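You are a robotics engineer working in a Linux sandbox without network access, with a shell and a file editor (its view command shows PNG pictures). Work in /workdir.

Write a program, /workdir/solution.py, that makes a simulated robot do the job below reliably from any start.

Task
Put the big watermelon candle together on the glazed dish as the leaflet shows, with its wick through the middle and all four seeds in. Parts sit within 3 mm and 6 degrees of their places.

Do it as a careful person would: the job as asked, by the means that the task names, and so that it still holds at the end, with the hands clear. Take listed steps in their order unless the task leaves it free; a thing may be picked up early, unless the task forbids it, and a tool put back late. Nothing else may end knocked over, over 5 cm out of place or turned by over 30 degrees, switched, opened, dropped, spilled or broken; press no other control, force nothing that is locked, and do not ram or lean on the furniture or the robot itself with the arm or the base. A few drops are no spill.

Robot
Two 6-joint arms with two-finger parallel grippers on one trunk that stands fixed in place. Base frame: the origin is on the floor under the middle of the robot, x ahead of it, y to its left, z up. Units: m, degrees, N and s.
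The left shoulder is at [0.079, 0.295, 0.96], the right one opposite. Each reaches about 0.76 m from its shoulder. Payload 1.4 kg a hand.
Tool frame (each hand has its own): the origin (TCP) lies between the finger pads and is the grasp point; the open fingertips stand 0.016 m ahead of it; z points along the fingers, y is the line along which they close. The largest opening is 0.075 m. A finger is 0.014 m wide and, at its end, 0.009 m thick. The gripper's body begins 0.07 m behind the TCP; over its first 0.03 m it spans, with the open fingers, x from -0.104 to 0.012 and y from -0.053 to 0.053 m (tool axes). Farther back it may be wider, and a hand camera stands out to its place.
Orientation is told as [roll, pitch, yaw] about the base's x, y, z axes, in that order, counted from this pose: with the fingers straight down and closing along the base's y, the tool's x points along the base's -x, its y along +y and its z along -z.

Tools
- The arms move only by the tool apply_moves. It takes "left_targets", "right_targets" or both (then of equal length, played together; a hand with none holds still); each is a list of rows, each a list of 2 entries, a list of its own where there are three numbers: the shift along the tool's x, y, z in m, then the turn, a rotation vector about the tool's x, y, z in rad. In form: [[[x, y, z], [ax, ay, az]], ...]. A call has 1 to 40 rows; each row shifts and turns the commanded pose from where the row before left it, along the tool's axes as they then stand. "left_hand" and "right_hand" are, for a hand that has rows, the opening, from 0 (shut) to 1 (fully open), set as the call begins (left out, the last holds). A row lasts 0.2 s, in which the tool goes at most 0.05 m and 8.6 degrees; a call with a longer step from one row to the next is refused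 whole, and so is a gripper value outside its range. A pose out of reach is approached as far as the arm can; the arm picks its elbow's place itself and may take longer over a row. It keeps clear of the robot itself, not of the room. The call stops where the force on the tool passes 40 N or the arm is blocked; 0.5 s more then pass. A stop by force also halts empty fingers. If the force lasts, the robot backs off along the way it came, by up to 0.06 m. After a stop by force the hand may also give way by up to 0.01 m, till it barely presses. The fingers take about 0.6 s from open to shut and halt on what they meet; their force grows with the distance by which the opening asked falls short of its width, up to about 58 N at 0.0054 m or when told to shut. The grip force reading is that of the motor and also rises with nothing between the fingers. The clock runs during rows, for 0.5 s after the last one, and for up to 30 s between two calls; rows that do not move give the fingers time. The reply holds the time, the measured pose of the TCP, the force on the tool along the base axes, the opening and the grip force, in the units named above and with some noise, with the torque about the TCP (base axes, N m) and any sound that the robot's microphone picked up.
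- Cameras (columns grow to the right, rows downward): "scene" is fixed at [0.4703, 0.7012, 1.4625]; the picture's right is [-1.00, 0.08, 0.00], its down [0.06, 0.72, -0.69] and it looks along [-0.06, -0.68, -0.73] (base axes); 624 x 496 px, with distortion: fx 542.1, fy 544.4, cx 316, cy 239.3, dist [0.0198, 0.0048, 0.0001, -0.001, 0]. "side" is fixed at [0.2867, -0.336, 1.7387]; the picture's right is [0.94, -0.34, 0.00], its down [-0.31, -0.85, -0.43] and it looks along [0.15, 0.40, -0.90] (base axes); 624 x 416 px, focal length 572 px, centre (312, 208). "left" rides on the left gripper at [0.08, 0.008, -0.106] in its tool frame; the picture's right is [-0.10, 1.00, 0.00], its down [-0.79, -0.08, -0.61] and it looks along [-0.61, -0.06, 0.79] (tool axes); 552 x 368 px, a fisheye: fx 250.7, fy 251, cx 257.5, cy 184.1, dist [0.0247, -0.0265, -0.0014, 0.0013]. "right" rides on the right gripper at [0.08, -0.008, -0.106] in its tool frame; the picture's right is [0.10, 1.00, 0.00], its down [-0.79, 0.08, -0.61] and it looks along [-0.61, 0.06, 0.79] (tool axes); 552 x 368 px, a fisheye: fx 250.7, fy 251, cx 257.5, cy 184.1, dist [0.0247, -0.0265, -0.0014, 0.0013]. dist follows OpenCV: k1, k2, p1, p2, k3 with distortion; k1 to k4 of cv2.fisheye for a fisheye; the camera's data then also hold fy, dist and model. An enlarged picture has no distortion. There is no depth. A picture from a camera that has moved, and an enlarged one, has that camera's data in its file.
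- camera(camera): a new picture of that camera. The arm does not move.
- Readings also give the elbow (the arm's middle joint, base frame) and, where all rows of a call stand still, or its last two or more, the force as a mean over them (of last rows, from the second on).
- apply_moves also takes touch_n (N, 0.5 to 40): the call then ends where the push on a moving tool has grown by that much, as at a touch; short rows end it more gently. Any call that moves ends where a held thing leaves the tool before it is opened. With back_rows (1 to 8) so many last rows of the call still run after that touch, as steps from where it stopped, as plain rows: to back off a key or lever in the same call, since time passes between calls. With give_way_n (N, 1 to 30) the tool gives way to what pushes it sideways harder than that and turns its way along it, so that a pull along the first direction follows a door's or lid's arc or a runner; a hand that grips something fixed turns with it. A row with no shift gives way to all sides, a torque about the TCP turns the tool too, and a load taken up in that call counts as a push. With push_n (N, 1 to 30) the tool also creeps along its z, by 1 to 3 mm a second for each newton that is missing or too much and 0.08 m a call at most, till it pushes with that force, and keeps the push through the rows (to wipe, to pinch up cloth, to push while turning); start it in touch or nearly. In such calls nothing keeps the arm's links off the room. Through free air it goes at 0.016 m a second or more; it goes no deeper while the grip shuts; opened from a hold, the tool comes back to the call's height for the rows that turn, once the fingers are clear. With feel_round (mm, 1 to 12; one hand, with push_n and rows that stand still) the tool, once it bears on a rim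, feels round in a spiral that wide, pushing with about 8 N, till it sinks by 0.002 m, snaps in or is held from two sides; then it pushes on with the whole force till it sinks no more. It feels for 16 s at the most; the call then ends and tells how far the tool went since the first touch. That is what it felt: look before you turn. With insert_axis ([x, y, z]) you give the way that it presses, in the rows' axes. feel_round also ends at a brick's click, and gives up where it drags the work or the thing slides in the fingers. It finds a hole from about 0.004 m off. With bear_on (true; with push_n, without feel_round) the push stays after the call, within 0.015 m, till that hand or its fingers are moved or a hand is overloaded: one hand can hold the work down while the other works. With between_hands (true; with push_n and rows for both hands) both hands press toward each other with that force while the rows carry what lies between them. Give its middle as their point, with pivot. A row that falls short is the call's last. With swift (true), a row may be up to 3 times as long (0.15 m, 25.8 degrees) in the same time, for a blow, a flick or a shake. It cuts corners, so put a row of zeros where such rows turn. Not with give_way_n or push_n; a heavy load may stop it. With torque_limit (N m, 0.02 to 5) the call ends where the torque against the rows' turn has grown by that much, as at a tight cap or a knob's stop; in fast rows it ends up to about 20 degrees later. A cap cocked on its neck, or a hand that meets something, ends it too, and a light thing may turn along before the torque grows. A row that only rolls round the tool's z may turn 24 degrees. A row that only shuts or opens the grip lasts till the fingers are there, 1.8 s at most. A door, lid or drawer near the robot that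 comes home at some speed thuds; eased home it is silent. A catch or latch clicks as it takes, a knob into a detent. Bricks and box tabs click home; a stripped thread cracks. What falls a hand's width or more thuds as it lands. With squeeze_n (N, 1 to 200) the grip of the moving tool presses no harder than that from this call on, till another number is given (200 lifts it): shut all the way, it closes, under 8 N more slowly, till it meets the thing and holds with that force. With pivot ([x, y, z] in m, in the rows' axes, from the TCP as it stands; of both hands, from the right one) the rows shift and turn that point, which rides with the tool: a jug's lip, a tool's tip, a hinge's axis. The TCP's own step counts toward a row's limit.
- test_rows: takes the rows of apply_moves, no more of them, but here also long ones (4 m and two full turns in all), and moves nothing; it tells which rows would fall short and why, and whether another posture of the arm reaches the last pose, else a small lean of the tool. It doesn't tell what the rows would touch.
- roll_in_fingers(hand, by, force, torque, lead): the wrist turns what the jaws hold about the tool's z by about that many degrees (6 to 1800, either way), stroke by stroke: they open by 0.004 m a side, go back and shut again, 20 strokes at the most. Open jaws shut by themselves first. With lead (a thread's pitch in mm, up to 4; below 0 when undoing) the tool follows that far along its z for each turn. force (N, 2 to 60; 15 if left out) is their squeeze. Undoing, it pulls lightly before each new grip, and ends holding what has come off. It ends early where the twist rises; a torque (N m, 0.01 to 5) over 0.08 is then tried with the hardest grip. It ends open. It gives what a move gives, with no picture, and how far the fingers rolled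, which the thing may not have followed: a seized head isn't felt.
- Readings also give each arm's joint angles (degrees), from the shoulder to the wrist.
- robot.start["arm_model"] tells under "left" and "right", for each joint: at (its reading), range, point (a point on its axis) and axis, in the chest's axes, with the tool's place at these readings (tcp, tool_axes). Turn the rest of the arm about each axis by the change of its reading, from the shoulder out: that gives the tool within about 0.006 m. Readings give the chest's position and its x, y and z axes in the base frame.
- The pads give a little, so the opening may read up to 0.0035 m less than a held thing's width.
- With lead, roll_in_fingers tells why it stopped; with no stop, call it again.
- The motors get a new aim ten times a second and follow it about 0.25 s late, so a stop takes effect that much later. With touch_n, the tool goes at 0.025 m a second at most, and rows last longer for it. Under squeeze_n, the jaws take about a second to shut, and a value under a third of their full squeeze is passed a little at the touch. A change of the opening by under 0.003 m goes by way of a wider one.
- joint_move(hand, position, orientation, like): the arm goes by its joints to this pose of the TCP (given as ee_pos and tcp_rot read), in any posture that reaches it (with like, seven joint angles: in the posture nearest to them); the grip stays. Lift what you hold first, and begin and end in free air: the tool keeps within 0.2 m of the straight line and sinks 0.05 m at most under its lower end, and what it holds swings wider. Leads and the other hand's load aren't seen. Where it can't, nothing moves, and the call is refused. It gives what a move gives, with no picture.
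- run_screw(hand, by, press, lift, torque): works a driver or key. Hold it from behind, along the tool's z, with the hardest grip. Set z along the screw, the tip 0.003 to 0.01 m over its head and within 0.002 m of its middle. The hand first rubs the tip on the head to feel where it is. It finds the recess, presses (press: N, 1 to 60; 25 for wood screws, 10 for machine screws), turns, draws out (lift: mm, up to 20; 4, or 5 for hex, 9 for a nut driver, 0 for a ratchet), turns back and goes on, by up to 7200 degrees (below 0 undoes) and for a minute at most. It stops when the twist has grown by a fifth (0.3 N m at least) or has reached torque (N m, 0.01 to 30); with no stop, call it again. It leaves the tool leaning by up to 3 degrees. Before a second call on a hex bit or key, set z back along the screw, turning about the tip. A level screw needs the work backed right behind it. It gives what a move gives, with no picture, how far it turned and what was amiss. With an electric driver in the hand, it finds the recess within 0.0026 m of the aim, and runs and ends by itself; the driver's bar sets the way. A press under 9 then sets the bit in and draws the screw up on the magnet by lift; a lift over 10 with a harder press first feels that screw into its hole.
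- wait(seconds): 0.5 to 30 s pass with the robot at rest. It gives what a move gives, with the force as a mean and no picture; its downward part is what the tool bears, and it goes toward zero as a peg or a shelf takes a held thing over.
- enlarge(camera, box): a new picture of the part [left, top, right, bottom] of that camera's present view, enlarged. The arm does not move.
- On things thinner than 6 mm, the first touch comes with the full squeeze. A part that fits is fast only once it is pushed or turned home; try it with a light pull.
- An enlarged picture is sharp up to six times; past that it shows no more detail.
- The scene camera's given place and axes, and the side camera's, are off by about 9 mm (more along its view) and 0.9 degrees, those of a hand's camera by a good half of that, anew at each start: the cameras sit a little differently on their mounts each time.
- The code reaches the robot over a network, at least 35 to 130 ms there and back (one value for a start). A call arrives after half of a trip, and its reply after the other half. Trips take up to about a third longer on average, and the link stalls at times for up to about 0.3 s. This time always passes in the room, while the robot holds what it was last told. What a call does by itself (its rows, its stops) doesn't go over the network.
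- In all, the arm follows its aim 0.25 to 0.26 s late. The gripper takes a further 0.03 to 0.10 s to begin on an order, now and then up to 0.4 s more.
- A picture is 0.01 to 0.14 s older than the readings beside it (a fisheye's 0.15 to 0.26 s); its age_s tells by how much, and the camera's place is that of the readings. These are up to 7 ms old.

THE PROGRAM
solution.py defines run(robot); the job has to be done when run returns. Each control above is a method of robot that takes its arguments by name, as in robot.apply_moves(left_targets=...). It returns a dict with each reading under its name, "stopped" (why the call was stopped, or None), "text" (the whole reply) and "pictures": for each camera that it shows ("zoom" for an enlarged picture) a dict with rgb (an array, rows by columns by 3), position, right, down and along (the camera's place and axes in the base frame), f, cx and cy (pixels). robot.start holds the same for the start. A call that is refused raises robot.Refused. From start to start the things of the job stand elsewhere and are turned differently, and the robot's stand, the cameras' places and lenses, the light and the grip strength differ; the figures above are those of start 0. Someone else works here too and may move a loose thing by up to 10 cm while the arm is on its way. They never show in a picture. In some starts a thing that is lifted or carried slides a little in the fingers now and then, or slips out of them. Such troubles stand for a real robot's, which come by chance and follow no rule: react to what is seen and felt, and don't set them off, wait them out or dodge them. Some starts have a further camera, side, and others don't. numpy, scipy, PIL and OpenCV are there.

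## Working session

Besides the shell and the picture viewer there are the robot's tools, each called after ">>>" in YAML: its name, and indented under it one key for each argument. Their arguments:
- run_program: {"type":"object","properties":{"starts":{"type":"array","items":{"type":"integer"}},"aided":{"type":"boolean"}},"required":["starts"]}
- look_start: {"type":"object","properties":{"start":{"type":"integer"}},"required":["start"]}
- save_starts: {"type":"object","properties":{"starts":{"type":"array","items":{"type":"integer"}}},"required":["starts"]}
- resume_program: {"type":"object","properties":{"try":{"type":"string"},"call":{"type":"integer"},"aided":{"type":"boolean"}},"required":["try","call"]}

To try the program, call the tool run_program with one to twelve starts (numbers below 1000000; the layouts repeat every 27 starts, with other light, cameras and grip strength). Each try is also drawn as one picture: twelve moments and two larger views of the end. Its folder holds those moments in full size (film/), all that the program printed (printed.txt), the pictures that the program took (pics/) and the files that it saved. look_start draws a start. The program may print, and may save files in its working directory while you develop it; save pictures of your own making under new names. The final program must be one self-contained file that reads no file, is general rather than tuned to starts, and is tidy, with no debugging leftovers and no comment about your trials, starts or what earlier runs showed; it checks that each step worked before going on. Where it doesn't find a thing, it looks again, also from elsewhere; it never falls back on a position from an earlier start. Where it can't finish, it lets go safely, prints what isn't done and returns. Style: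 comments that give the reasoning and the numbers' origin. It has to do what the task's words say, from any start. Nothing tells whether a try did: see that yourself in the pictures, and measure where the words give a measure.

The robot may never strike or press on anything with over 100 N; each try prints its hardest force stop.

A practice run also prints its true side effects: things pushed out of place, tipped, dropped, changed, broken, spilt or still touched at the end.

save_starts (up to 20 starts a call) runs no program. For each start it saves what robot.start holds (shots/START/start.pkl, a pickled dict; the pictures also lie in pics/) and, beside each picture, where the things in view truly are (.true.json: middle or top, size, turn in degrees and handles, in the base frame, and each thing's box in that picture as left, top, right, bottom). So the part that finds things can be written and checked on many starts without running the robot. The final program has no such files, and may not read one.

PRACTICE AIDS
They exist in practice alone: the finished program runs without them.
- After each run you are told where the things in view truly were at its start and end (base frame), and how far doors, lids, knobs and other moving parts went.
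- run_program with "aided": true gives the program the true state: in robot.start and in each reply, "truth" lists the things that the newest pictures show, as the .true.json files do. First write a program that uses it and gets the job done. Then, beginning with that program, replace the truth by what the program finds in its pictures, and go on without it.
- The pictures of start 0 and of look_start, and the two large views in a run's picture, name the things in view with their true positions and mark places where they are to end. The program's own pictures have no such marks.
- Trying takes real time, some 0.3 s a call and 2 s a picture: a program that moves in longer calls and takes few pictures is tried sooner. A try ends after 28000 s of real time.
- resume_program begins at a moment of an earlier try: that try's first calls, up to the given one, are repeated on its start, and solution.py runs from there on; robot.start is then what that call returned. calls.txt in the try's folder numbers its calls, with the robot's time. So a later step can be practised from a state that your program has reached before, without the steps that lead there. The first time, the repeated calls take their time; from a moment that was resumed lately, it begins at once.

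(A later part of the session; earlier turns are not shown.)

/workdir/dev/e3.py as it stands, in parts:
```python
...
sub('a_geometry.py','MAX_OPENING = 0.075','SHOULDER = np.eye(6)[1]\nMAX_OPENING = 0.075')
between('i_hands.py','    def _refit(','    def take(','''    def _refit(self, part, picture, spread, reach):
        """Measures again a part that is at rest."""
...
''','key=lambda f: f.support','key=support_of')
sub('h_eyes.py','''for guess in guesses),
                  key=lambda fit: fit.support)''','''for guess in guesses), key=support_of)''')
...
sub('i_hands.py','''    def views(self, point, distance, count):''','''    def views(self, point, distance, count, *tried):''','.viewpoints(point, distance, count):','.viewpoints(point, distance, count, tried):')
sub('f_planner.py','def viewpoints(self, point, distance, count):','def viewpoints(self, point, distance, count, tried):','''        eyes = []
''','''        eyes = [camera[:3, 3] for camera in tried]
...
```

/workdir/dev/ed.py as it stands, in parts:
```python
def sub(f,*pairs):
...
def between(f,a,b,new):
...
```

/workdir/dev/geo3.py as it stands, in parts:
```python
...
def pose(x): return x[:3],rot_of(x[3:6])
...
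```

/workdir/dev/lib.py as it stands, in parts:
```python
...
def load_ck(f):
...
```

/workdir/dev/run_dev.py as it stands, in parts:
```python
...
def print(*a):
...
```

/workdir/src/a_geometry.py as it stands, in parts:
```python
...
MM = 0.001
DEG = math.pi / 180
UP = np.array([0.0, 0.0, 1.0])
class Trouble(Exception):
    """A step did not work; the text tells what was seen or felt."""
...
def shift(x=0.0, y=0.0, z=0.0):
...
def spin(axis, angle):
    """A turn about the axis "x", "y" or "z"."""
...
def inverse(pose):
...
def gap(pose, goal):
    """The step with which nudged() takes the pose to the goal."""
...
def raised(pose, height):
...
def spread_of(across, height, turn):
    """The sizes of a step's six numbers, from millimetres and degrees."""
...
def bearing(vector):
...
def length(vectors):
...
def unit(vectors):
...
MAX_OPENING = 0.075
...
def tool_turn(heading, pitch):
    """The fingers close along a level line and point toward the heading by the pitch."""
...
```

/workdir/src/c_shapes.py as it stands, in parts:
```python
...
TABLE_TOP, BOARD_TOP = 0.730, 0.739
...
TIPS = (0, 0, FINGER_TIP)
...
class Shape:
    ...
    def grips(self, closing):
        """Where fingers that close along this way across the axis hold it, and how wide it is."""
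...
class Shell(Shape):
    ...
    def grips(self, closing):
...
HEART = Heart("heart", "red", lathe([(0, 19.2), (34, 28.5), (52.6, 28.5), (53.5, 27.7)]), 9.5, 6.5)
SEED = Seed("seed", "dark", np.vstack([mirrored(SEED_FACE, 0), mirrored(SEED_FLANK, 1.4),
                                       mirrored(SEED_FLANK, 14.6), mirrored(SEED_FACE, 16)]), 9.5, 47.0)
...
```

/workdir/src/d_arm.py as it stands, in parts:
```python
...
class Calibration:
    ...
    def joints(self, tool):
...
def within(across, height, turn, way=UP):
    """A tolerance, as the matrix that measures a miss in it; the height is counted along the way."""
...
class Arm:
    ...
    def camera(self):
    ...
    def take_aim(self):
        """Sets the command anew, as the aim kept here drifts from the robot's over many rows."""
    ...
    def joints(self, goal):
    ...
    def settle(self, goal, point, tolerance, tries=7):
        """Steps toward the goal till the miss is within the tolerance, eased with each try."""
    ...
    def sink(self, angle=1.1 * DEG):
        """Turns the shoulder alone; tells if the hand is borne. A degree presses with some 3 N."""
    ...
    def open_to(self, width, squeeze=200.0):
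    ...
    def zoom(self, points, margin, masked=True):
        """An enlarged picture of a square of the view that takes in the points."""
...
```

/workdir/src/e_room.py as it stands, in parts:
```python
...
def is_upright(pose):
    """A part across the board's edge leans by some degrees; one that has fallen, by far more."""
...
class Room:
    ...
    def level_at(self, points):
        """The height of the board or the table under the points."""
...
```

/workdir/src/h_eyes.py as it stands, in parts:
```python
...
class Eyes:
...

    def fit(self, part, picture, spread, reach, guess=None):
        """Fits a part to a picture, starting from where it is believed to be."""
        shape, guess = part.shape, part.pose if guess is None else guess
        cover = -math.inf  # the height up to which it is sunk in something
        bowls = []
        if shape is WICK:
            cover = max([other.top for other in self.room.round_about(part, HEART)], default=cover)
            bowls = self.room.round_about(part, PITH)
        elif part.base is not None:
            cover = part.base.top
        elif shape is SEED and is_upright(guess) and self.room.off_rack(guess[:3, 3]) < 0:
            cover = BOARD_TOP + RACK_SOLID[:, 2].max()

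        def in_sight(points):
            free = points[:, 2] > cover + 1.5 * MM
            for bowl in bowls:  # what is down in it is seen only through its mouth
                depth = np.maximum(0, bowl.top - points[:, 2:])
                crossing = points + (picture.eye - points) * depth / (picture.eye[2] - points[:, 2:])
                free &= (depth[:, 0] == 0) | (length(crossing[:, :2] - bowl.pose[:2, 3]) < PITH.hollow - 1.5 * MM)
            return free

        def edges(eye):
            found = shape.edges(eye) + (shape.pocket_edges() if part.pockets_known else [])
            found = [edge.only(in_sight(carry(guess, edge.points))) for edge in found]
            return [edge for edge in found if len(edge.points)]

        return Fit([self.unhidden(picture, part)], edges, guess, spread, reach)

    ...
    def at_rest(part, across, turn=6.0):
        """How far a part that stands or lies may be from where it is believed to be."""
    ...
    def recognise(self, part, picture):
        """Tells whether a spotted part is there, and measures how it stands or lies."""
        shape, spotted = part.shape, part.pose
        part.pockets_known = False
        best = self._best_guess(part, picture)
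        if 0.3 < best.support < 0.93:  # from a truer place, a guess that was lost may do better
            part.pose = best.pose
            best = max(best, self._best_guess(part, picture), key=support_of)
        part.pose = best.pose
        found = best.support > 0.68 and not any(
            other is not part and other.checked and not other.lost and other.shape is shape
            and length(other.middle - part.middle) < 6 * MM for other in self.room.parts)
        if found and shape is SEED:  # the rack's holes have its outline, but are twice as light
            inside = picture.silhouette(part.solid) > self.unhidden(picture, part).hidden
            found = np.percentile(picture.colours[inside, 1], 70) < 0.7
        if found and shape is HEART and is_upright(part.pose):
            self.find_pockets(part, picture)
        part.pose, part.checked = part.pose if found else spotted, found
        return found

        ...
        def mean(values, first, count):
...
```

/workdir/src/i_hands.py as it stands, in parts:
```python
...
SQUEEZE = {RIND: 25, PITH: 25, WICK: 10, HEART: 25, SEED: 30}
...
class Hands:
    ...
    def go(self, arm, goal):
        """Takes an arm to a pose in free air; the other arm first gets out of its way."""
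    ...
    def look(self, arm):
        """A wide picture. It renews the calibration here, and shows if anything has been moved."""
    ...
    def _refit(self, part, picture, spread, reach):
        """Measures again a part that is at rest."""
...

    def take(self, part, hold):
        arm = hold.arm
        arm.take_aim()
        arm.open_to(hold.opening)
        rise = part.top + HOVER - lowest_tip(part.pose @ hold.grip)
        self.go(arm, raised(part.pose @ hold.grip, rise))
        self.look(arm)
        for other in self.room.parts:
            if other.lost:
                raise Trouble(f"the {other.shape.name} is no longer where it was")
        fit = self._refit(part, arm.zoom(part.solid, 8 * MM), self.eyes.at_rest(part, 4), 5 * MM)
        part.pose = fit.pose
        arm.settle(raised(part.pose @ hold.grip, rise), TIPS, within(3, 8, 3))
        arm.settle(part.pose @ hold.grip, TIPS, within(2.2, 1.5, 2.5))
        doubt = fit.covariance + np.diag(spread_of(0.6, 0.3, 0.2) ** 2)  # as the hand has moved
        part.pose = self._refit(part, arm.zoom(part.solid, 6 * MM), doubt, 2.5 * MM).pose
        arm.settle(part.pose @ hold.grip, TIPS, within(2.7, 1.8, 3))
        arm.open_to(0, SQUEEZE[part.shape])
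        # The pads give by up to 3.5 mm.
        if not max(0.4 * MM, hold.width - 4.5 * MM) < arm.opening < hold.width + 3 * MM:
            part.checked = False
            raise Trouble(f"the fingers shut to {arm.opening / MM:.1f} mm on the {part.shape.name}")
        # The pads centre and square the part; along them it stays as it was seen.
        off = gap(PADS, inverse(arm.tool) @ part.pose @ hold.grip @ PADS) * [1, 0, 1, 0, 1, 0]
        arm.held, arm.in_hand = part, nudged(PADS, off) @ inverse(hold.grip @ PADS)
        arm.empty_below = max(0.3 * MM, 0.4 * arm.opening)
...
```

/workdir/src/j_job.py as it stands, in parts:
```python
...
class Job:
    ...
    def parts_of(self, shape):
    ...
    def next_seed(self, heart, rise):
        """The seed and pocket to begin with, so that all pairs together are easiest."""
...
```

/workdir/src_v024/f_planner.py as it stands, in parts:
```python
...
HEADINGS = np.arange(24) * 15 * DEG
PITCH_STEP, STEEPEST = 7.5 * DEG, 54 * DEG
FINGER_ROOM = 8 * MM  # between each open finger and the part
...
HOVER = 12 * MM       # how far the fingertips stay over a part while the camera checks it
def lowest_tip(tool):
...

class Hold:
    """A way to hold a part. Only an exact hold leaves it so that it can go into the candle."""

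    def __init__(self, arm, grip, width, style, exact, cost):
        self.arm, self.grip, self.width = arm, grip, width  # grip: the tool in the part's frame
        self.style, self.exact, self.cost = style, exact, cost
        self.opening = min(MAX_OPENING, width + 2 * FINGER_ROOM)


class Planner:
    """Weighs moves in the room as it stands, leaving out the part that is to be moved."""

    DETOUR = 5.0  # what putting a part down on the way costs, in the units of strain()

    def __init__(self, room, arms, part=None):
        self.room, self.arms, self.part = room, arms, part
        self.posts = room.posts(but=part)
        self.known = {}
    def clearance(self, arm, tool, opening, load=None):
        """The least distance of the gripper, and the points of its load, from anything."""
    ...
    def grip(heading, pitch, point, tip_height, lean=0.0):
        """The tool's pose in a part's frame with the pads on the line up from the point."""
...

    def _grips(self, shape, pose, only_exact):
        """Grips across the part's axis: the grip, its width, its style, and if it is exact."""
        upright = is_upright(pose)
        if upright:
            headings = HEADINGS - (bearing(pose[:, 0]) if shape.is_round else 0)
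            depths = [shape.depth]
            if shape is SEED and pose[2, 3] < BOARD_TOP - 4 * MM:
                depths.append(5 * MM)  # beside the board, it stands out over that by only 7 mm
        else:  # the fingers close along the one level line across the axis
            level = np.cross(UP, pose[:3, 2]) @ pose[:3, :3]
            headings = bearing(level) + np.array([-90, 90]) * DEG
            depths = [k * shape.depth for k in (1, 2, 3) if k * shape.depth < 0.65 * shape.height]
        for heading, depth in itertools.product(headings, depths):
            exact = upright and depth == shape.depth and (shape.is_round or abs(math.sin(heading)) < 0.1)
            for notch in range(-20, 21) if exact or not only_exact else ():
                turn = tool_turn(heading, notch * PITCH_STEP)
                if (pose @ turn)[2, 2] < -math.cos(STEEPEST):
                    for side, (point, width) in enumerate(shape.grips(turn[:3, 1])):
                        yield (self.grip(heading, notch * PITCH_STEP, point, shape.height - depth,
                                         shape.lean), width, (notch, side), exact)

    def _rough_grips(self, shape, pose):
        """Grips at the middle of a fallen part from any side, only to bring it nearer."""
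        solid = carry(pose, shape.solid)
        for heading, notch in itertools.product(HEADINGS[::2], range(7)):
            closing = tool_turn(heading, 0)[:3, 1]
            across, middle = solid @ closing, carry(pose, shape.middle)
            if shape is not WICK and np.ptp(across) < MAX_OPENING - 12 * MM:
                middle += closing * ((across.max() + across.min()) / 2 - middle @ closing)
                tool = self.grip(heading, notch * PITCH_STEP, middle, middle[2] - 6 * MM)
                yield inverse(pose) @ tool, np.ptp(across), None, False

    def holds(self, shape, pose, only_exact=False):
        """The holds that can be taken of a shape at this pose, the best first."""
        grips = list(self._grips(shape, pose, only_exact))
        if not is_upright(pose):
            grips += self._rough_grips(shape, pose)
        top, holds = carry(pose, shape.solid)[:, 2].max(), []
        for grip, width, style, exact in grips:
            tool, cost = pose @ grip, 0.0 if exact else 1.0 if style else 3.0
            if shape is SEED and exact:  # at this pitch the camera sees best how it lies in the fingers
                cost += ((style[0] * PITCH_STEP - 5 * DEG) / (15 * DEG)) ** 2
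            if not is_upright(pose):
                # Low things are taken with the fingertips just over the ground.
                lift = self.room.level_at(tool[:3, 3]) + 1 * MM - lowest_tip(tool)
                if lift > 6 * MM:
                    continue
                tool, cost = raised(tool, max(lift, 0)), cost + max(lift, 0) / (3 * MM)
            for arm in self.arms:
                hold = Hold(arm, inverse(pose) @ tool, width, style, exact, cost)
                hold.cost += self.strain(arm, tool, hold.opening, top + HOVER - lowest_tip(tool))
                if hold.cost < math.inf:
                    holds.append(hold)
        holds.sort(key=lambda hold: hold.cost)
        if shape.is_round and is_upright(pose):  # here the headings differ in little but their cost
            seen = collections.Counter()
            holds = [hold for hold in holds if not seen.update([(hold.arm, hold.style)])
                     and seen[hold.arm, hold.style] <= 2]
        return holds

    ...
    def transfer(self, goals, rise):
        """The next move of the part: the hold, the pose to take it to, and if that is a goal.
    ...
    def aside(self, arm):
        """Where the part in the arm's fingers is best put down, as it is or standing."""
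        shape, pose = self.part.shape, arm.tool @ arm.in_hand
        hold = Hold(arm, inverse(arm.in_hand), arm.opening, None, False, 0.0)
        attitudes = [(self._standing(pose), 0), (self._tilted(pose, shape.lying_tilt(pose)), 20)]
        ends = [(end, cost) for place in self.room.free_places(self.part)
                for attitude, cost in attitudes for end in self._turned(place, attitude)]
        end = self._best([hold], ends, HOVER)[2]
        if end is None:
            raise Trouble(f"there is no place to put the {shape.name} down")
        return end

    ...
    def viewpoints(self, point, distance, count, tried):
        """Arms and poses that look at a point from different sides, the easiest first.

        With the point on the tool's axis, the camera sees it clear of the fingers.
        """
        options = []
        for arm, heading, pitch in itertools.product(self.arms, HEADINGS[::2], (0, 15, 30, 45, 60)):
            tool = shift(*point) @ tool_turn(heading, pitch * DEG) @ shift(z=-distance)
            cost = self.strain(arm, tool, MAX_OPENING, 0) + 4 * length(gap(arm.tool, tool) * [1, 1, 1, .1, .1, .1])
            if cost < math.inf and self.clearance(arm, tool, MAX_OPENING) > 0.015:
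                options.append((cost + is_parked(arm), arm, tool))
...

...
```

```bash
cd /workdir && python3 - <<'E'
import sys; sys.path.insert(0,'dev')
from ed import *
between('f_planner.py','    def _grips(self, shape, pose, only_exact):','    def _rough_grips','''    def _grips(self, shape, pose, only_exact):
        """Grips across the part's axis: the grip, its width, its style, and its cost (0 if exact)."""
        upright = is_upright(pose)
        if upright:
            headings = HEADINGS - (bearing(pose[:, 0]) if shape.is_round else 0)
            depths = [shape.depth]
            if shape is SEED and pose[2, 3] < BOARD_TOP - 4 * MM:
                depths.append(5 * MM)  # beside the board, it stands out over that by only 7 mm
        else:  # the fingers close along the one level line across the axis
            level = np.cross(UP, pose[:3, 2]) @ pose[:3, :3]
            headings = bearing(level) + np.array([-90, 90]) * DEG
            depths = [k * shape.depth for k in (1, 2, 3) if k * shape.depth < 0.65 * shape.height]
            depths += [12 * MM] * (shape is SEED)
        for heading, depth in itertools.product(headings, depths):
            cost = 0.0 if upright and depth == shape.depth else 1.0
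            if upright and shape is SEED and abs(math.sin(heading)) > 0.1:
                # Off its flats it can be held lengthwise; askew, it tends to shoot out.
                cost = 1.0 if not 0.3 < abs(math.sin(heading)) < 0.99 else 8.0
            for notch in range(-20, 21) if not (cost and only_exact) else ():
                turn = tool_turn(heading, notch * PITCH_STEP)
                if (pose @ turn)[2, 2] < -math.cos(STEEPEST):
                    for side, (point, width) in enumerate(shape.grips(turn[:3, 1])):
                        yield (self.grip(heading, notch * PITCH_STEP, point, shape.height - depth,
                                         shape.lean), width, (notch, side), cost)

''')
sub('f_planner.py','''                yield inverse(pose) @ tool, np.ptp(across), None, False
''','''                yield inverse(pose) @ tool, np.ptp(across), None, 3.0
''','''        for grip, width, style, exact in grips:
            tool, cost = pose @ grip, 0.0 if exact else 1.0 if style else 3.0
''','''        for grip, width, style, cost in grips:
            tool, exact = pose @ grip, cost == 0
''','''            for arm in self.arms:
                hold = Hold(arm, inverse(pose) @ tool, width, style, exact, cost)
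                hold.cost += self.strain(arm, tool, hold.opening, top + HOVER - lowest_tip(tool))
                if hold.cost < math.inf:
                    holds.append(hold)
''','''            for arm in self.arms:
                # What lies beside the board may leave the fingers less room.
                for room in (FINGER_ROOM, 4.5 * MM)[:1 + int(pose[2, 3] < BOARD_TOP - 2 * MM)]:
                    opening = min(MAX_OPENING, width + 2 * room)
                    strain = self.strain(arm, tool, opening, top + HOVER - lowest_tip(tool))
                    if strain < math.inf:
                        holds.append(Hold(arm, inverse(pose) @ tool, width, opening, style, exact,
                                          cost + strain + (room < FINGER_ROOM)))
''','''        hold = Hold(arm, inverse(arm.in_hand), arm.opening, None, False, 0.0)
''','''        hold = Hold(arm, inverse(arm.in_hand), arm.opening, arm.opening, None, False, 0.0)
''','''        for arm, heading, pitch in itertools.product(self.arms, HEADINGS[::2], (0, 15, 30, 45, 60)):
            tool = shift(*point) @ tool_turn(heading, pitch * DEG) @ shift(z=-distance)
            cost = self.strain(arm, tool, MAX_OPENING, 0) + 4 * length(gap(arm.tool, tool) * [1, 1, 1, .1, .1, .1])
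''','''        leans = [(0, 0), (15, 0)] + list(itertools.product((30, 45, 60), (0, 90, -90)))
        for arm, heading, (pitch, roll) in itertools.product(self.arms, HEADINGS[::2], leans):
            tool = (shift(*point) @ tool_turn(heading, pitch * DEG) @ spin("z", roll * DEG)
                    @ shift(z=-distance))
            # A steep view sees behind things; a hand that has to lean gets it by rolling over.
            slant = math.acos(unit((tool @ arm.calibration.mount)[:3, 3] - point)[2])
            cost = (self.strain(arm, tool, MAX_OPENING, 0) + (slant / (30 * DEG)) ** 2
                    + 4 * length(gap(arm.tool, tool) * [1, 1, 1, 0.1, 0.1, 0.1]))
''')
between('f_planner.py','class Hold:','class Planner:','''# A way to hold a part. The grip is the tool's pose in the part's frame; the style is the same for
# grips that differ only in their heading. Only an exact hold can take a part into the candle.
Hold = collections.namedtuple("Hold", "arm grip width opening style exact cost")


''')
sub('h_eyes.py','''        if found and shape is HEART and is_upright(part.pose):''','''        if found and shape is SEED and not is_upright(part.pose) and part.pose[0, 2] > 0:
            # Its ends are alike, and a hand best stands it up by the one toward the robot.
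            part.pose = part.pose @ shift(z=shape.height) @ spin("x", math.pi)
        if found and shape is HEART and is_upright(part.pose):''')
between('i_hands.py','    def take(self, part, hold):','        arm.open_to(0, SQUEEZE','''    def _close_in(self, part, hold):
        """Brings the open fingers round a part, aiming by pictures from over it and from there."""
        arm, eyes = hold.arm, self.eyes
        rise = part.top + HOVER - lowest_tip(part.pose @ hold.grip)
        self.go(arm, raised(part.pose @ hold.grip, rise))
        self.look(arm)
        for other in self.room.parts:
            if other.lost:
                raise Trouble(f"the {other.shape.name} is no longer where it was")
        # From so low a hand, the board may hide too much of the part to measure it better.
        in_view = eyes.share_in_view(part, arm.camera) > 0.45
        if in_view:
            fit = self._refit(part, arm.zoom(part.solid, 8 * MM), eyes.at_rest(part, 4), 5 * MM)
            part.pose = fit.pose
        if Planner(self.room, self.arms, part).clearance(arm, part.pose @ hold.grip, hold.opening) < -1.5 * MM:
            raise Trouble(f"the fingers have no room round the {part.shape.name} as it is now seen")
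        arm.settle(raised(part.pose @ hold.grip, rise), TIPS, within(3, 8, 3))
        arm.settle(part.pose @ hold.grip, TIPS, within(2.2, 1.5, 2.5))
        if in_view:
            doubt = fit.covariance + np.diag(spread_of(0.6, 0.3, 0.2) ** 2)  # as the hand has moved
            part.pose = self._refit(part, arm.zoom(part.solid, 6 * MM), doubt, 2.5 * MM).pose
            arm.settle(part.pose @ hold.grip, TIPS, within(2.7, 1.8, 3))
        tool = part.pose @ hold.grip
        if lowest_tip(tool) < self.room.level_at(tool[:3, 3]) + 2.5 * MM:
            # A lying seed's tip is only a millimetre high, so the fingers feel for the ground.
            arm.sink(0.8 * DEG) or arm.sink(0.8 * DEG)

    def take(self, part, hold):
        arm = hold.arm
        arm.take_aim()
        arm.open_to(hold.opening)
        self._close_in(part, hold)
''')
sub('h_eyes.py','''    def fit(self, part, picture''','''    def share_in_view(self, part, camera):
        """About how much of a part's height a camera sees over the board's edge."""
        solid, eye = part.solid, camera[:3, 3]
        crossing = solid + (eye - solid) * np.maximum(0, BOARD_TOP - solid[:, 2:]) / (eye[2] - solid[:, 2:])
        return 1 - np.mean((solid[:, 2] < BOARD_TOP - 1 * MM) & (self.room.level_at(crossing) == BOARD_TOP))

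    def fit(self, part, picture''')
E
cat > dev/p5.py <<'E'
from lib import *
import time
job=load_ck('../runs/025_start22/ck_0295.pkl')[0]
seed=[p for p in job.room.parts if p.shape is SEED and p.base is None][0]
seed.pose=seed.pose @ shift(z=SEED.height) @ spin("x", math.pi)
P=Planner(job.room,job.arms)
for arm,tool in P.viewpoints(seed.middle,.067,4,[]):
    eye=(tool@arm.calibration.mount); print(arm.hand,arm.joints(tool)/DEG,unit(eye[:3,3]-seed.middle),job.eyes.share_in_view(seed,eye))
t=time.time()
P=Planner(job.room,job.arms,seed)
for h in P.holds(SEED,seed.pose)[:10]:
    tool=seed.pose@h.grip
    print(h.arm.hand,h.style,f'{h.cost:.1f} {h.opening/MM:.0f}',tool[:3,3]/MM,tool[:3,2],h.arm.joints(tool)/DEG,f'{P.clearance(h.arm,tool,h.opening)/MM:.1f}',job.eyes.share_in_view(seed,raised(tool,.018)@h.arm.calibration.mount))
heart=job.parts_of(HEART)[0]
part,goals=job.next_seed(heart,.0165)
h,end,final=P.transfer(goals,.0165); print(h.style,h.cost,end,final,time.time()-t,h.arm.joints(end@h.grip)/DEG)
E
cd dev; python3 p5.py
```

```text
left [ -14.77   67.11   51.13   33.09   -6.51 -108.6 ] [-0.13  0.57  0.81] 1.0
left [-12.18  67.29  50.84  32.82   6.97  95.16] [-0.5  -0.42  0.75] 1.0
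left [ -9.86  63.62  62.09  11.64 -13.21 -19.86] [-0.78  0.52  0.34] 0.65625
left None 10.9 34 [696.56 141.92 746.7 ] [ 0.71  0.   -0.71] [-15.94  79.86  37.06  19.58  12.16   6.18] 1.1 0.40625
left None 11.9 27 [696.56 141.92 746.7 ] [ 0.71  0.   -0.71] [-15.94  79.86  37.06  19.58  12.16   6.18] 1.1 0.40625
None 10.895502813959297 [[-0.73 -0.24 -0.64  0.41]
 [-0.61 -0.18  0.77 -0.15]
 [-0.3   0.95 -0.01  0.74]
 [ 0.    0.    0.    1.  ]] False 26.15089201927185 [-55.62  53.3   88.66  -3.76  18.57  13.66]
```

```bash
cd /workdir && wc -l src/*.py && ls dev runs | head -100 && cat dev/build.sh dev/run_dev.py
```

```text
   175 src/a_geometry.py
   292 src/b_vision.py
   205 src/c_shapes.py
   309 src/d_arm.py
   140 src/e_room.py
   317 src/f_planner.py
   123 src/g_spot.py
   285 src/h_eyes.py
   247 src/i_hands.py
   352 src/j_job.py
    15 src/z_run.py
  2460 total
dev:
an6.py
an6b.py
an6c.py
an6d.py
an6e.py
an7.py
base.py
build.sh
cal1.pkl
cal1.py
cal2.py
cal3.py
cal4.pkl
cal4.py
cal5.py
cal6.py
cam.py
cl.sh
col.py
d1.py
det.py
e1.py
e2.py
e3.py
ed.py
exp1.py
exp2.py
exp3.py
exp4.py
exp5.py
exp6.py
exp7.py
exp8.py
exp9.py
fing.pkl
fing.py
ft.py
geo1.py
geo2.py
geo3.py
geo4.py
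geo5.py
hooks.py
kin.py
l1.py
l2.py
l3.py
l4.py
l5.py
l6.py
lay.py
lib.py
m.py
mont.py
mos.py
p3.py
p5.py
plan1.py
plan2.py
plot.py
prof.py
r1.py
r2.py
r3.py
run_aided.py
run_dev.py
run_self.py
s1.py
s2.py
s3.py
s4.py
s5.py
s6.py
s7.py
s8.py
s9.py
seeds.pkl
sf.py
sl.py
sl2.py
sv
sv.py
t1.py
t2.py
t3.py
t4.py
t5.py
tr.py
truth.py

runs:
003_start0
004_start0
005_start0
005_start1
005_start2
006_start14
006_start7
#!/bin/sh
# build.sh [dev run file]: solution.py from the modules, with the hooks if a run file is given
cd /workdir
if [ -n "$1" ]; then cat src/[a-y]_*.py dev/hooks.py dev/$1 > solution.py; else cat src/*.py > solution.py; fi
python3 -m py_compile solution.py && wc -l solution.py
RESUME = None
_move_one = Job.move_one
def _spy_move(self, shape, base):
    SPY[0].log.write(f"== move {shape.name}\n"); return _move_one(self, shape, base)
Job.move_one = _spy_move
_advance = Job.advance
def _spy_advance(self): checkpoint(self); return _advance(self)
Job.advance = _spy_advance
_survey = Job.survey
def _spy_survey(self):
    pictures = _survey(self)
    if not os.path.exists("survey.pkl"): pickle.dump(dict(pics=[pack(p) for p in pictures], board=self.room.board, truth=TRUTH.get("all")), open("survey.pkl", "wb"))
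    return pictures
Job.survey = _spy_survey
_print = print
def print(*a):
    text = " ".join(map(str, a)); SPY[0].log.write("== " + text + "\n"); SPY[0].log.flush()
    if not text.startswith(" "): _print(CALLS[0], *a)
_drop = Arm.drop
def _spy_drop(self):
    part = _drop(self); print("DROP", part.shape.name, "from dish", (part.pose[:3, 3] - JOB[0].room.dish.pose[:3, 3]) / MM, "in", "<".join(x.name for x in traceback.extract_stack()[-5:-10:-1])); return part
Arm.drop = _spy_drop
JOB = []
def verdict(robot):
    T = robot.camera(camera="scene").get("truth") or []
    dish = [t for t in T if "dish" in t["name"]]
    if not dish: return
    c = np.array(dish[0]["centre"]); out = []; heart = [t for t in T if "heart" in t["name"]]
    for t in T:
        n = [k for k in ("rind", "pith", "wick", "heart", "seed") if k in t["name"]]
        if not n: continue
        z = dict(rind=.771, pith=.780, wick=.796, heart=.789, seed=.817)[n[0]]; d = (np.array(t["centre"]) - c)[:2]; yaw = ""
        if n[0] == "seed" and heart:
            k = round((bearing(d) / DEG - heart[0]["yaw"] - 45) / 90) * 90 + heart[0]["yaw"] + 45
            d = d - .01835 * np.array([math.cos(k * DEG), math.sin(k * DEG)]); yaw = f" y{wrapped(t['yaw'] - k, 360):.0f}"
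        out.append(f"{n[0]} {length(d) / MM:.1f} z{(t['centre'][2] - z) / MM:.0f} t{t['tilt']}{yaw}")
    print("TRUE", " | ".join(out))
import os
@guarded
def run(robot):
    robot = Spy(robot)
    if RESUME: job = restore(RESUME); JOB.append(job)
    else: job = Job(robot); JOB.append(job); job.take_stock()
    try: job.build()
    except Trouble as trouble: print("GIVE UP", trouble)
    job.leave(); print("left:", [shape.name for shape in job.to_do()]); verdict(robot)
```

```bash
cd /workdir && cat src/j_job.py src/z_run.py
```

```text
# ---------------------------------------------------------------------------------------------
# The job
# ---------------------------------------------------------------------------------------------

# Poses from which the left hand looks; the right hand's are their mirror images.
OVERLOOK = [(0.33, 0.17, 0.95, -25), (0.30, 0.10, 0.97, 0), (0.36, 0.14, 0.97, -60)]
# From the dish: x, y, the height, the heading and the pitch. They turn every joint well, as the
# calibration needs, and see each place from several sides.
SURVEY = [(-0.09, 0.14, 0.95, -25, 5), (-0.03, 0.10, 0.90, 0, 0), (-0.01, 0.03, 0.87, -95, 12),
          (0.09, 0.06, 0.88, -20, 25), (0.0, 0.06, 0.87, 40, 18), (0.06, 0.26, 0.88, 0, 20),
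          (0.03, 0.27, 0.87, 75, 5), (-0.05, 0.30, 0.89, -65, 10), (-0.05, 0.27, 0.90, 0, -5)]
# The leaflet's steps after the dish, which is there already, and what each part goes on.
ORDER = [RIND, PITH, WICK, HEART] + [SEED] * 4
BASES = {RIND: DISH, PITH: RIND, WICK: PITH, HEART: PITH, SEED: HEART}


def pockets_of(heart):
    """The four seeds' poses, each with its tip toward the wick."""
    return [heart.pose @ spin("z", k * math.pi / 2) @ shift(HEART.POCKET_RADIUS, 0, SEED.seat)
            @ spin("z", math.pi) for k in range(4)]


class Job:
    def __init__(self, robot):
        self.robot = robot
        self.arms = [Arm(robot, hand) for hand in SIDE]
        for arm in self.arms:
            arm.take_aim()
            arm.open_to(MAX_OPENING)
            arm.glide(arm.joints(PARKING[arm.hand]))
        self.room = Room(self.find_board())
        self.eyes = Eyes(self.room)
        self.hands = Hands(self.room, self.arms, self.eyes)
        self.leads = {}     # for each shape, further places where it may have been spotted
        self.vain_searches = collections.Counter()
        self.upset = False  # whether the last step failed halfway
        self.inspected = False  # whether the finished candle has had its last look

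    def find_board(self):
        """The board's middle, by the dish on it, seen from high over anything on the table."""
        for (x, y, z, heading), arm in itertools.product(OVERLOOK, self.arms):
            side = SIDE[arm.hand]
            arm.glide(arm.joints(shift(x, side * y, z) @ tool_turn(side * heading * DEG, 5 * DEG)))
            picture = arm.look()
            dish = spot_dish(picture)
            if dish is not None:
                room = Room(np.array([dish[0], dish[1], BOARD_TOP]) - DISH_ON_BOARD)
                Eyes(room).find_grey(arm, picture)
                if Eyes(room).take_bearings(arm, picture, arm.links):
                    # The shoulder's seeming shift is the board's; the calibration starts anew.
                    board = room.board - np.append(arm.calibration.errors[6:8], 0)
                    arm.calibration = Calibration(arm.hand, arm.calibration.mount)
                    return board
            arm.glide(arm.joints(PARKING[arm.hand]))
        raise Trouble("the dish and its board are not to be seen")

    def survey_poses(self, arm):
        side, planner = SIDE[arm.hand], Planner(self.room, self.arms)
        for x, y, z, heading, pitch in SURVEY:
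            place = self.room.board + DISH_ON_BOARD + [x, side * y, z - BOARD_TOP]
            inward = unit((arm_root(arm.hand) - place) * [1, 1, 0])
            for pull, more in sorted(itertools.product(np.arange(0, 0.2, 0.01), (0, 8, 16)),
                                     key=lambda pair: pair[0] + 0.004 * pair[1]):
                tool = shift(*place + pull * inward) @ tool_turn(side * heading * DEG, (pitch + more) * DEG)
                if planner.joint_strain(arm, tool) < 2 and planner.clearance(arm, tool, MAX_OPENING) > 0.04:
                    yield tool
                    break

    def survey(self):
        """Calibrates both arms; gives wide pictures of everything on the table."""
        pictures = []
        for arm in self.arms:
            waiting, mounted = [], bool(arm.calibration.sights)
            arm.open_to(MAX_OPENING)
            for tool in self.survey_poses(arm):
                self.hands.go(arm, tool)
                if not mounted:
                    self.eyes.find_grey(arm, arm.look())
                    mounted = self.eyes.find_mount(arm)
                    if not mounted:
                        continue
                waiting.append((arm.look(), arm.links))
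                if self.eyes.take_bearings(arm, *waiting[-1]):
                    pictures.append(waiting.pop()[0])
            pictures += [picture for picture, links in waiting
                         if self.eyes.take_bearings(arm, picture, links)]
            if len(arm.calibration.sights) < 5:
                raise Trouble(f"the {arm.hand} camera does not make out the board")
        return pictures

    # Finding the parts

    def parts_of(self, shape):
        return [part for part in self.room.parts if part.shape is shape]

    def take_stock(self):
        """Spots the parts, the big ones first, as they hide the small ones."""
        pictures = self.survey()
        for shape in (RIND, HEART, PITH):
            self.leads[shape] = candidates(self.room, pictures, shape)
            for pose in self.leads[shape]:
                part = Part(shape, pose)
                whole = [each for each in pictures if each.sees(each.pixels(part.solid)).mean() > 0.9]
                whole.sort(key=lambda picture: length(picture.eye - part.middle))
                if any(self.eyes.recognise(part, picture) for picture in whole[:3]):
                    self.room.parts.append(part)
                    break
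        self.eyes.find_leaflet(pictures)
        for shape in (SEED, WICK):
            self.leads[shape] = candidates(self.room, pictures, shape)
            for _ in range(min(len(self.leads[shape]), ORDER.count(shape))):
                self.room.parts.append(Part(shape, self.leads[shape].pop(0)))

    def examine(self, part):
        """Looks closely at a part that is only spotted, if need be from a second side."""
        for arm in self.hands.views(part.middle, 0.055 + part.shape.radius + part.shape.height / 4, 2):
            self.hands.look(arm)
            if self.eyes.recognise(part, arm.zoom(part.solid, 8 * MM + 0.3 * part.shape.radius)):
                part.lost = False
                return True
        return False

    def _leads(self, shape, lost):
        """Where to look for a part: round where it was lost, then ever more widely."""
        if lost is not None:
            place = lost.middle * [1, 1, 0] + BOARD_TOP * UP
            pictures = [self.hands.look(arm) for arm in self.hands.views(place, 0.15, 4)]
            near = [pose for pose in candidates(self.room, pictures, shape)
                    if length(pose[:3, 3] - place) < 0.25]
            yield from near[:3]
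        leads, self.leads[shape] = self.leads[shape], []
        yield from leads[:3]
        yield from candidates(self.room, self.survey(), shape)[:4]

    def search(self, shape, lost=None):
        """Finds a part of this shape that is not on the map."""
        for pose in self._leads(shape, lost):
            part = Part(shape, pose)
            self.room.parts.append(part)
            try:
                found = self.examine(part)
            finally:
                self.room.parts.remove(part)
            if found:
                self.room.parts.append(part)
                break
        else:
            self.vain_searches[shape] += 1
        self.room.parts = [each for each in self.room.parts if each is not lost]
        if self.vain_searches[shape] == 3:
            raise NotFound(f"the {shape.name} is not to be found")

    def bring_map_up_to_date(self, shape):
        """Sees to it that all parts are on the map, and that the loose ones of this shape are measured.

        A part that is not found holds up the work only when it is needed, as it may be hidden
        behind another till then.
        """
        for _ in range(12):
            lost = [part for part in self.room.parts if part.lost]
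            loose = [part for part in self.parts_of(shape) if part.base is None]
            missing = [each for each in ORDER if len(self.parts_of(each)) < ORDER.count(each)
                       and (not self.vain_searches[each] or each is shape and not loose)]
            unchecked = [part for part in loose if not part.checked]
            if lost:
                self.search(lost[0].shape, lost[0])
            elif missing:
                self.search(missing[0])
            elif unchecked:
                part = min(unchecked, key=lambda part: length(part.middle - self.busy_arm().tool[:3, 3]))
                part.lost = not self.examine(part)
            else:
                return
        raise Trouble("the parts are not where they are seen")

    # Building

    def busy_arm(self):
        return min(self.arms, key=is_parked)

    def goals(self, shape, base):
        """A function that lists the (pose, cost) places on the base for a part at some pose."""
        # It goes on the dish's axis as far as half of its 2 mm of play allows, so that the
        # small misses don't add up.
        inward = gap(base.pose, self.room.dish.pose)[:3] * [1, 1, 0]
        seat = shift(*carry(base.pose, [0, 0, shape.seat]) + unit(inward) * min(length(inward), 1 * MM))

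        def cost(yaw):
            # A hand turns by 90 degrees either way, so pockets in line with an arm are best filled.
            return (shape is HEART) * sum(
                math.sin(2 * (yaw - bearing(seat[:3, 3] - arm_root(hand)))) ** 2 for hand in SIDE)

        return lambda pose: [(seat @ spin("z", yaw), cost(yaw)) for yaw in bearing(pose[:, 0]) + HEADINGS]

    def next_seed(self, heart, rise):
        """The seed and pocket to begin with, so that all pairs together are easiest."""
        seeds = self.parts_of(SEED)
        pockets = [pocket for pocket in pockets_of(heart) if all(
            length(gap(pocket, seed.pose)[:3]) > 0.01 for seed in seeds if seed.base)]
        costs = {}
        for seed in (seed for seed in seeds if seed.base is None):
            planner = Planner(self.room, self.arms, seed)
            costs[seed] = [planner.finish(seed.pose, lambda _, pocket=pocket: [(pocket, 0)], rise)[0]
                           for pocket in pockets]
        pairings = [list(zip(costs, order)) for order in itertools.permutations(range(len(pockets)))]
        pairs = min(pairings, key=lambda pairs: sum(min(costs[seed][k], 15) for seed, k in pairs))
        seed, k = min(pairs, key=lambda pair: min(costs[pair[0]][pair[1]], 15)
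                      + 20 * length(pair[0].middle - self.busy_arm().tool[:3, 3]))
        return seed, lambda _: [(pockets[k], 0)]

    def move_one(self, shape, base):
        """Moves a loose part of the shape onto the base, or to a place on the way there."""
        in_the_way = [base] + (self.parts_of(WICK) if shape is HEART else [])
        rise = max(part.top for part in in_the_way) - base.pose[2, 3] - shape.seat + 10 * MM
        if shape is SEED:
            part, goals = self.next_seed(base, rise)
        else:
            part, goals = self.parts_of(shape)[0], self.goals(shape, base)
        hold, end, final = Planner(self.room, self.arms, part).transfer(goals, rise)
        self.hands.take(part, hold)
        if final:
            self.hands.put(hold.arm, end, rise, base)
            for wick in in_the_way[1:]:  # it should now stand out of the heart's hole
                wick.pose = shift(*gap(wick.pose, part.pose)[:2]) @ wick.pose
            self.check_seats([part] + in_the_way[1:], hold.arm)
        else:
            self.hands.put_down(hold.arm, end)

    def clear_away(self, part):
        """Takes a part out of the candle again and puts it on the board."""
        hold, end, _ = Planner(self.room, self.arms, part).transfer(lambda _: [], HOVER)
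        self.hands.take(part, hold)
        self.hands.put_down(hold.arm, end)

    # Checking

    def seat_of(self, part):
        """The pose that a part in the candle should have."""
        base = part.base
        if part.shape is SEED:
            return min(pockets_of(base), key=lambda pocket: length(gap(pocket, part.pose)[:3]))
        return shift(*carry(base.pose, [0, 0, part.shape.seat])) @ spin("z", bearing(part.pose[:, 0]))

    def is_off(self, part, pose):
        """The task allows 3 mm and 6 degrees; the measure is good to a sixth of that."""
        off = gap(self.seat_of(part), pose)
        if part.shape is WICK:
            return length(off[:2]) > 5 * MM  # the heart's funnel takes in nearly twice that
        if part.shape is SEED:
            return length(off[:2]) > 2.6 * MM or abs(off[5]) > 5 * DEG
        return length(off[:2]) > 1.5 * MM and length(gap(self.room.dish.pose, pose)[:2]) > 2.2 * MM

    def check_seats(self, parts, *arms):
        """Measures parts in the candle: with the arms that are over it, then from other sides."""
        poor = {part: [] for part in parts}
        others = self.hands.views(parts[0].middle, 0.1, 3, *(arm.camera for arm in arms))
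        for arm in itertools.chain(arms, others):
            frames = [part.base if part.shape is SEED else self.room.dish for part in poor]
            picture = arm.zoom(np.vstack([part.solid for part in [*poor, *frames]]), 3 * MM)
            for part in list(poor):
                fit = self.eyes.seated_fit(part, picture)
                print(" ", part.shape.name, fit and (f"{fit.support:.2f}", gap(self.seat_of(part), fit.pose) / spread_of(1, 1, 1)))
                if fit and self.is_off(part, fit.pose):
                    poor[part].append(fit)
                elif fit:
                    part.pose, part.checked = fit.pose, True
                    del poor[part]
            if not poor:
                return
        for part, fits in poor.items():
            part.base, part.lost, part.checked = None, not fits, True
            if fits:
                part.pose = max(fits, key=support_of).pose
        raise Trouble("not in place: " + ", ".join(part.shape.name for part in poor))

    def doubt_the_top(self):
        """Has the uppermost parts of the candle checked anew."""
        for part in self.placed():
            part.checked &= any(other.base is part for other in self.room.parts)

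    def recover(self):
        """After a step has failed: nothing in the fingers, and these clear of everything."""
        for arm in self.arms:
            arm.take_aim()
            if not is_parked(arm):
                arm.mishaps.append(arm.tool)
            if arm.held:
                self.hands.put_down(arm, Planner(self.room, self.arms, arm.held).aside(arm))
            elif not is_parked(arm):
                near = [top for x, y, radius, top in self.room.posts()
                        if length(arm.tool[:2, 3] - [x, y]) < radius + 0.05]
                self.hands.withdraw(arm, max(near, default=BOARD_TOP))

    # The whole

    def placed(self):
        return sorted((part for part in self.room.parts if part.base),
                      key=lambda part: ORDER.index(part.shape))

    def to_do(self):
        placed = collections.Counter(part.shape for part in self.placed())
        return list((collections.Counter(ORDER) - placed).elements())

    def advance(self):
        """Does what is next; tells whether there was anything left to do."""
        if self.upset:
            self.recover()
            self.upset = False
        placed, to_do = self.placed(), self.to_do()
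        if not to_do and not self.inspected:  # a later seed's fingers may have met an earlier one
            self.doubt_the_top()
        self.inspected = not to_do
        unchecked = [part for part in placed if not part.checked]
        if unchecked:
            self.check_seats(unchecked)
        elif to_do and placed and ORDER.index(placed[-1].shape) > ORDER.index(to_do[0]):
            self.clear_away(placed[-1])
        elif to_do:
            self.bring_map_up_to_date(to_do[0])
            self.move_one(to_do[0], self.parts_of(BASES[to_do[0]])[0])
        return bool(unchecked or to_do)

    def build(self):
        """Works till the candle is done, or till twelve steps in a row have brought it no further."""
        fewest, steps = len(ORDER), 0
        while steps < 12:
            try:
                if not self.advance():
                    return
            except NotFound:
                raise
            except Trouble as trouble:
                print(trouble)
                self.upset = True
                if any(length((arm.tool[:3, 3] - self.room.dish.middle)[:2]) < 0.12 for arm in self.arms):
                    self.doubt_the_top()
            left = len(self.to_do())
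            fewest, steps = min(fewest, left), steps + 1 if left >= fewest else 0
        raise Trouble("the steps keep failing")

    def leave(self):
        """Lets go safely of whatever is held, and takes the hands clear."""
        for _ in range(3):
            try:
                if self.upset:
                    self.recover()
                for arm in self.arms:
                    self.hands.park(arm)
                return
            except Trouble as trouble:
                print(trouble)
                self.upset = True


def run(robot):
    job = None
    try:
        job = Job(robot)
        job.take_stock()
        job.build()
    except Trouble as trouble:
        print(f"Giving up, as {trouble}.")
    if job:
        job.leave()
    to_do = job.to_do() if job else ORDER
    print("Not in the candle: " + ", ".join(shape.name for shape in to_do) if to_do
          else "The candle is put together.")
```

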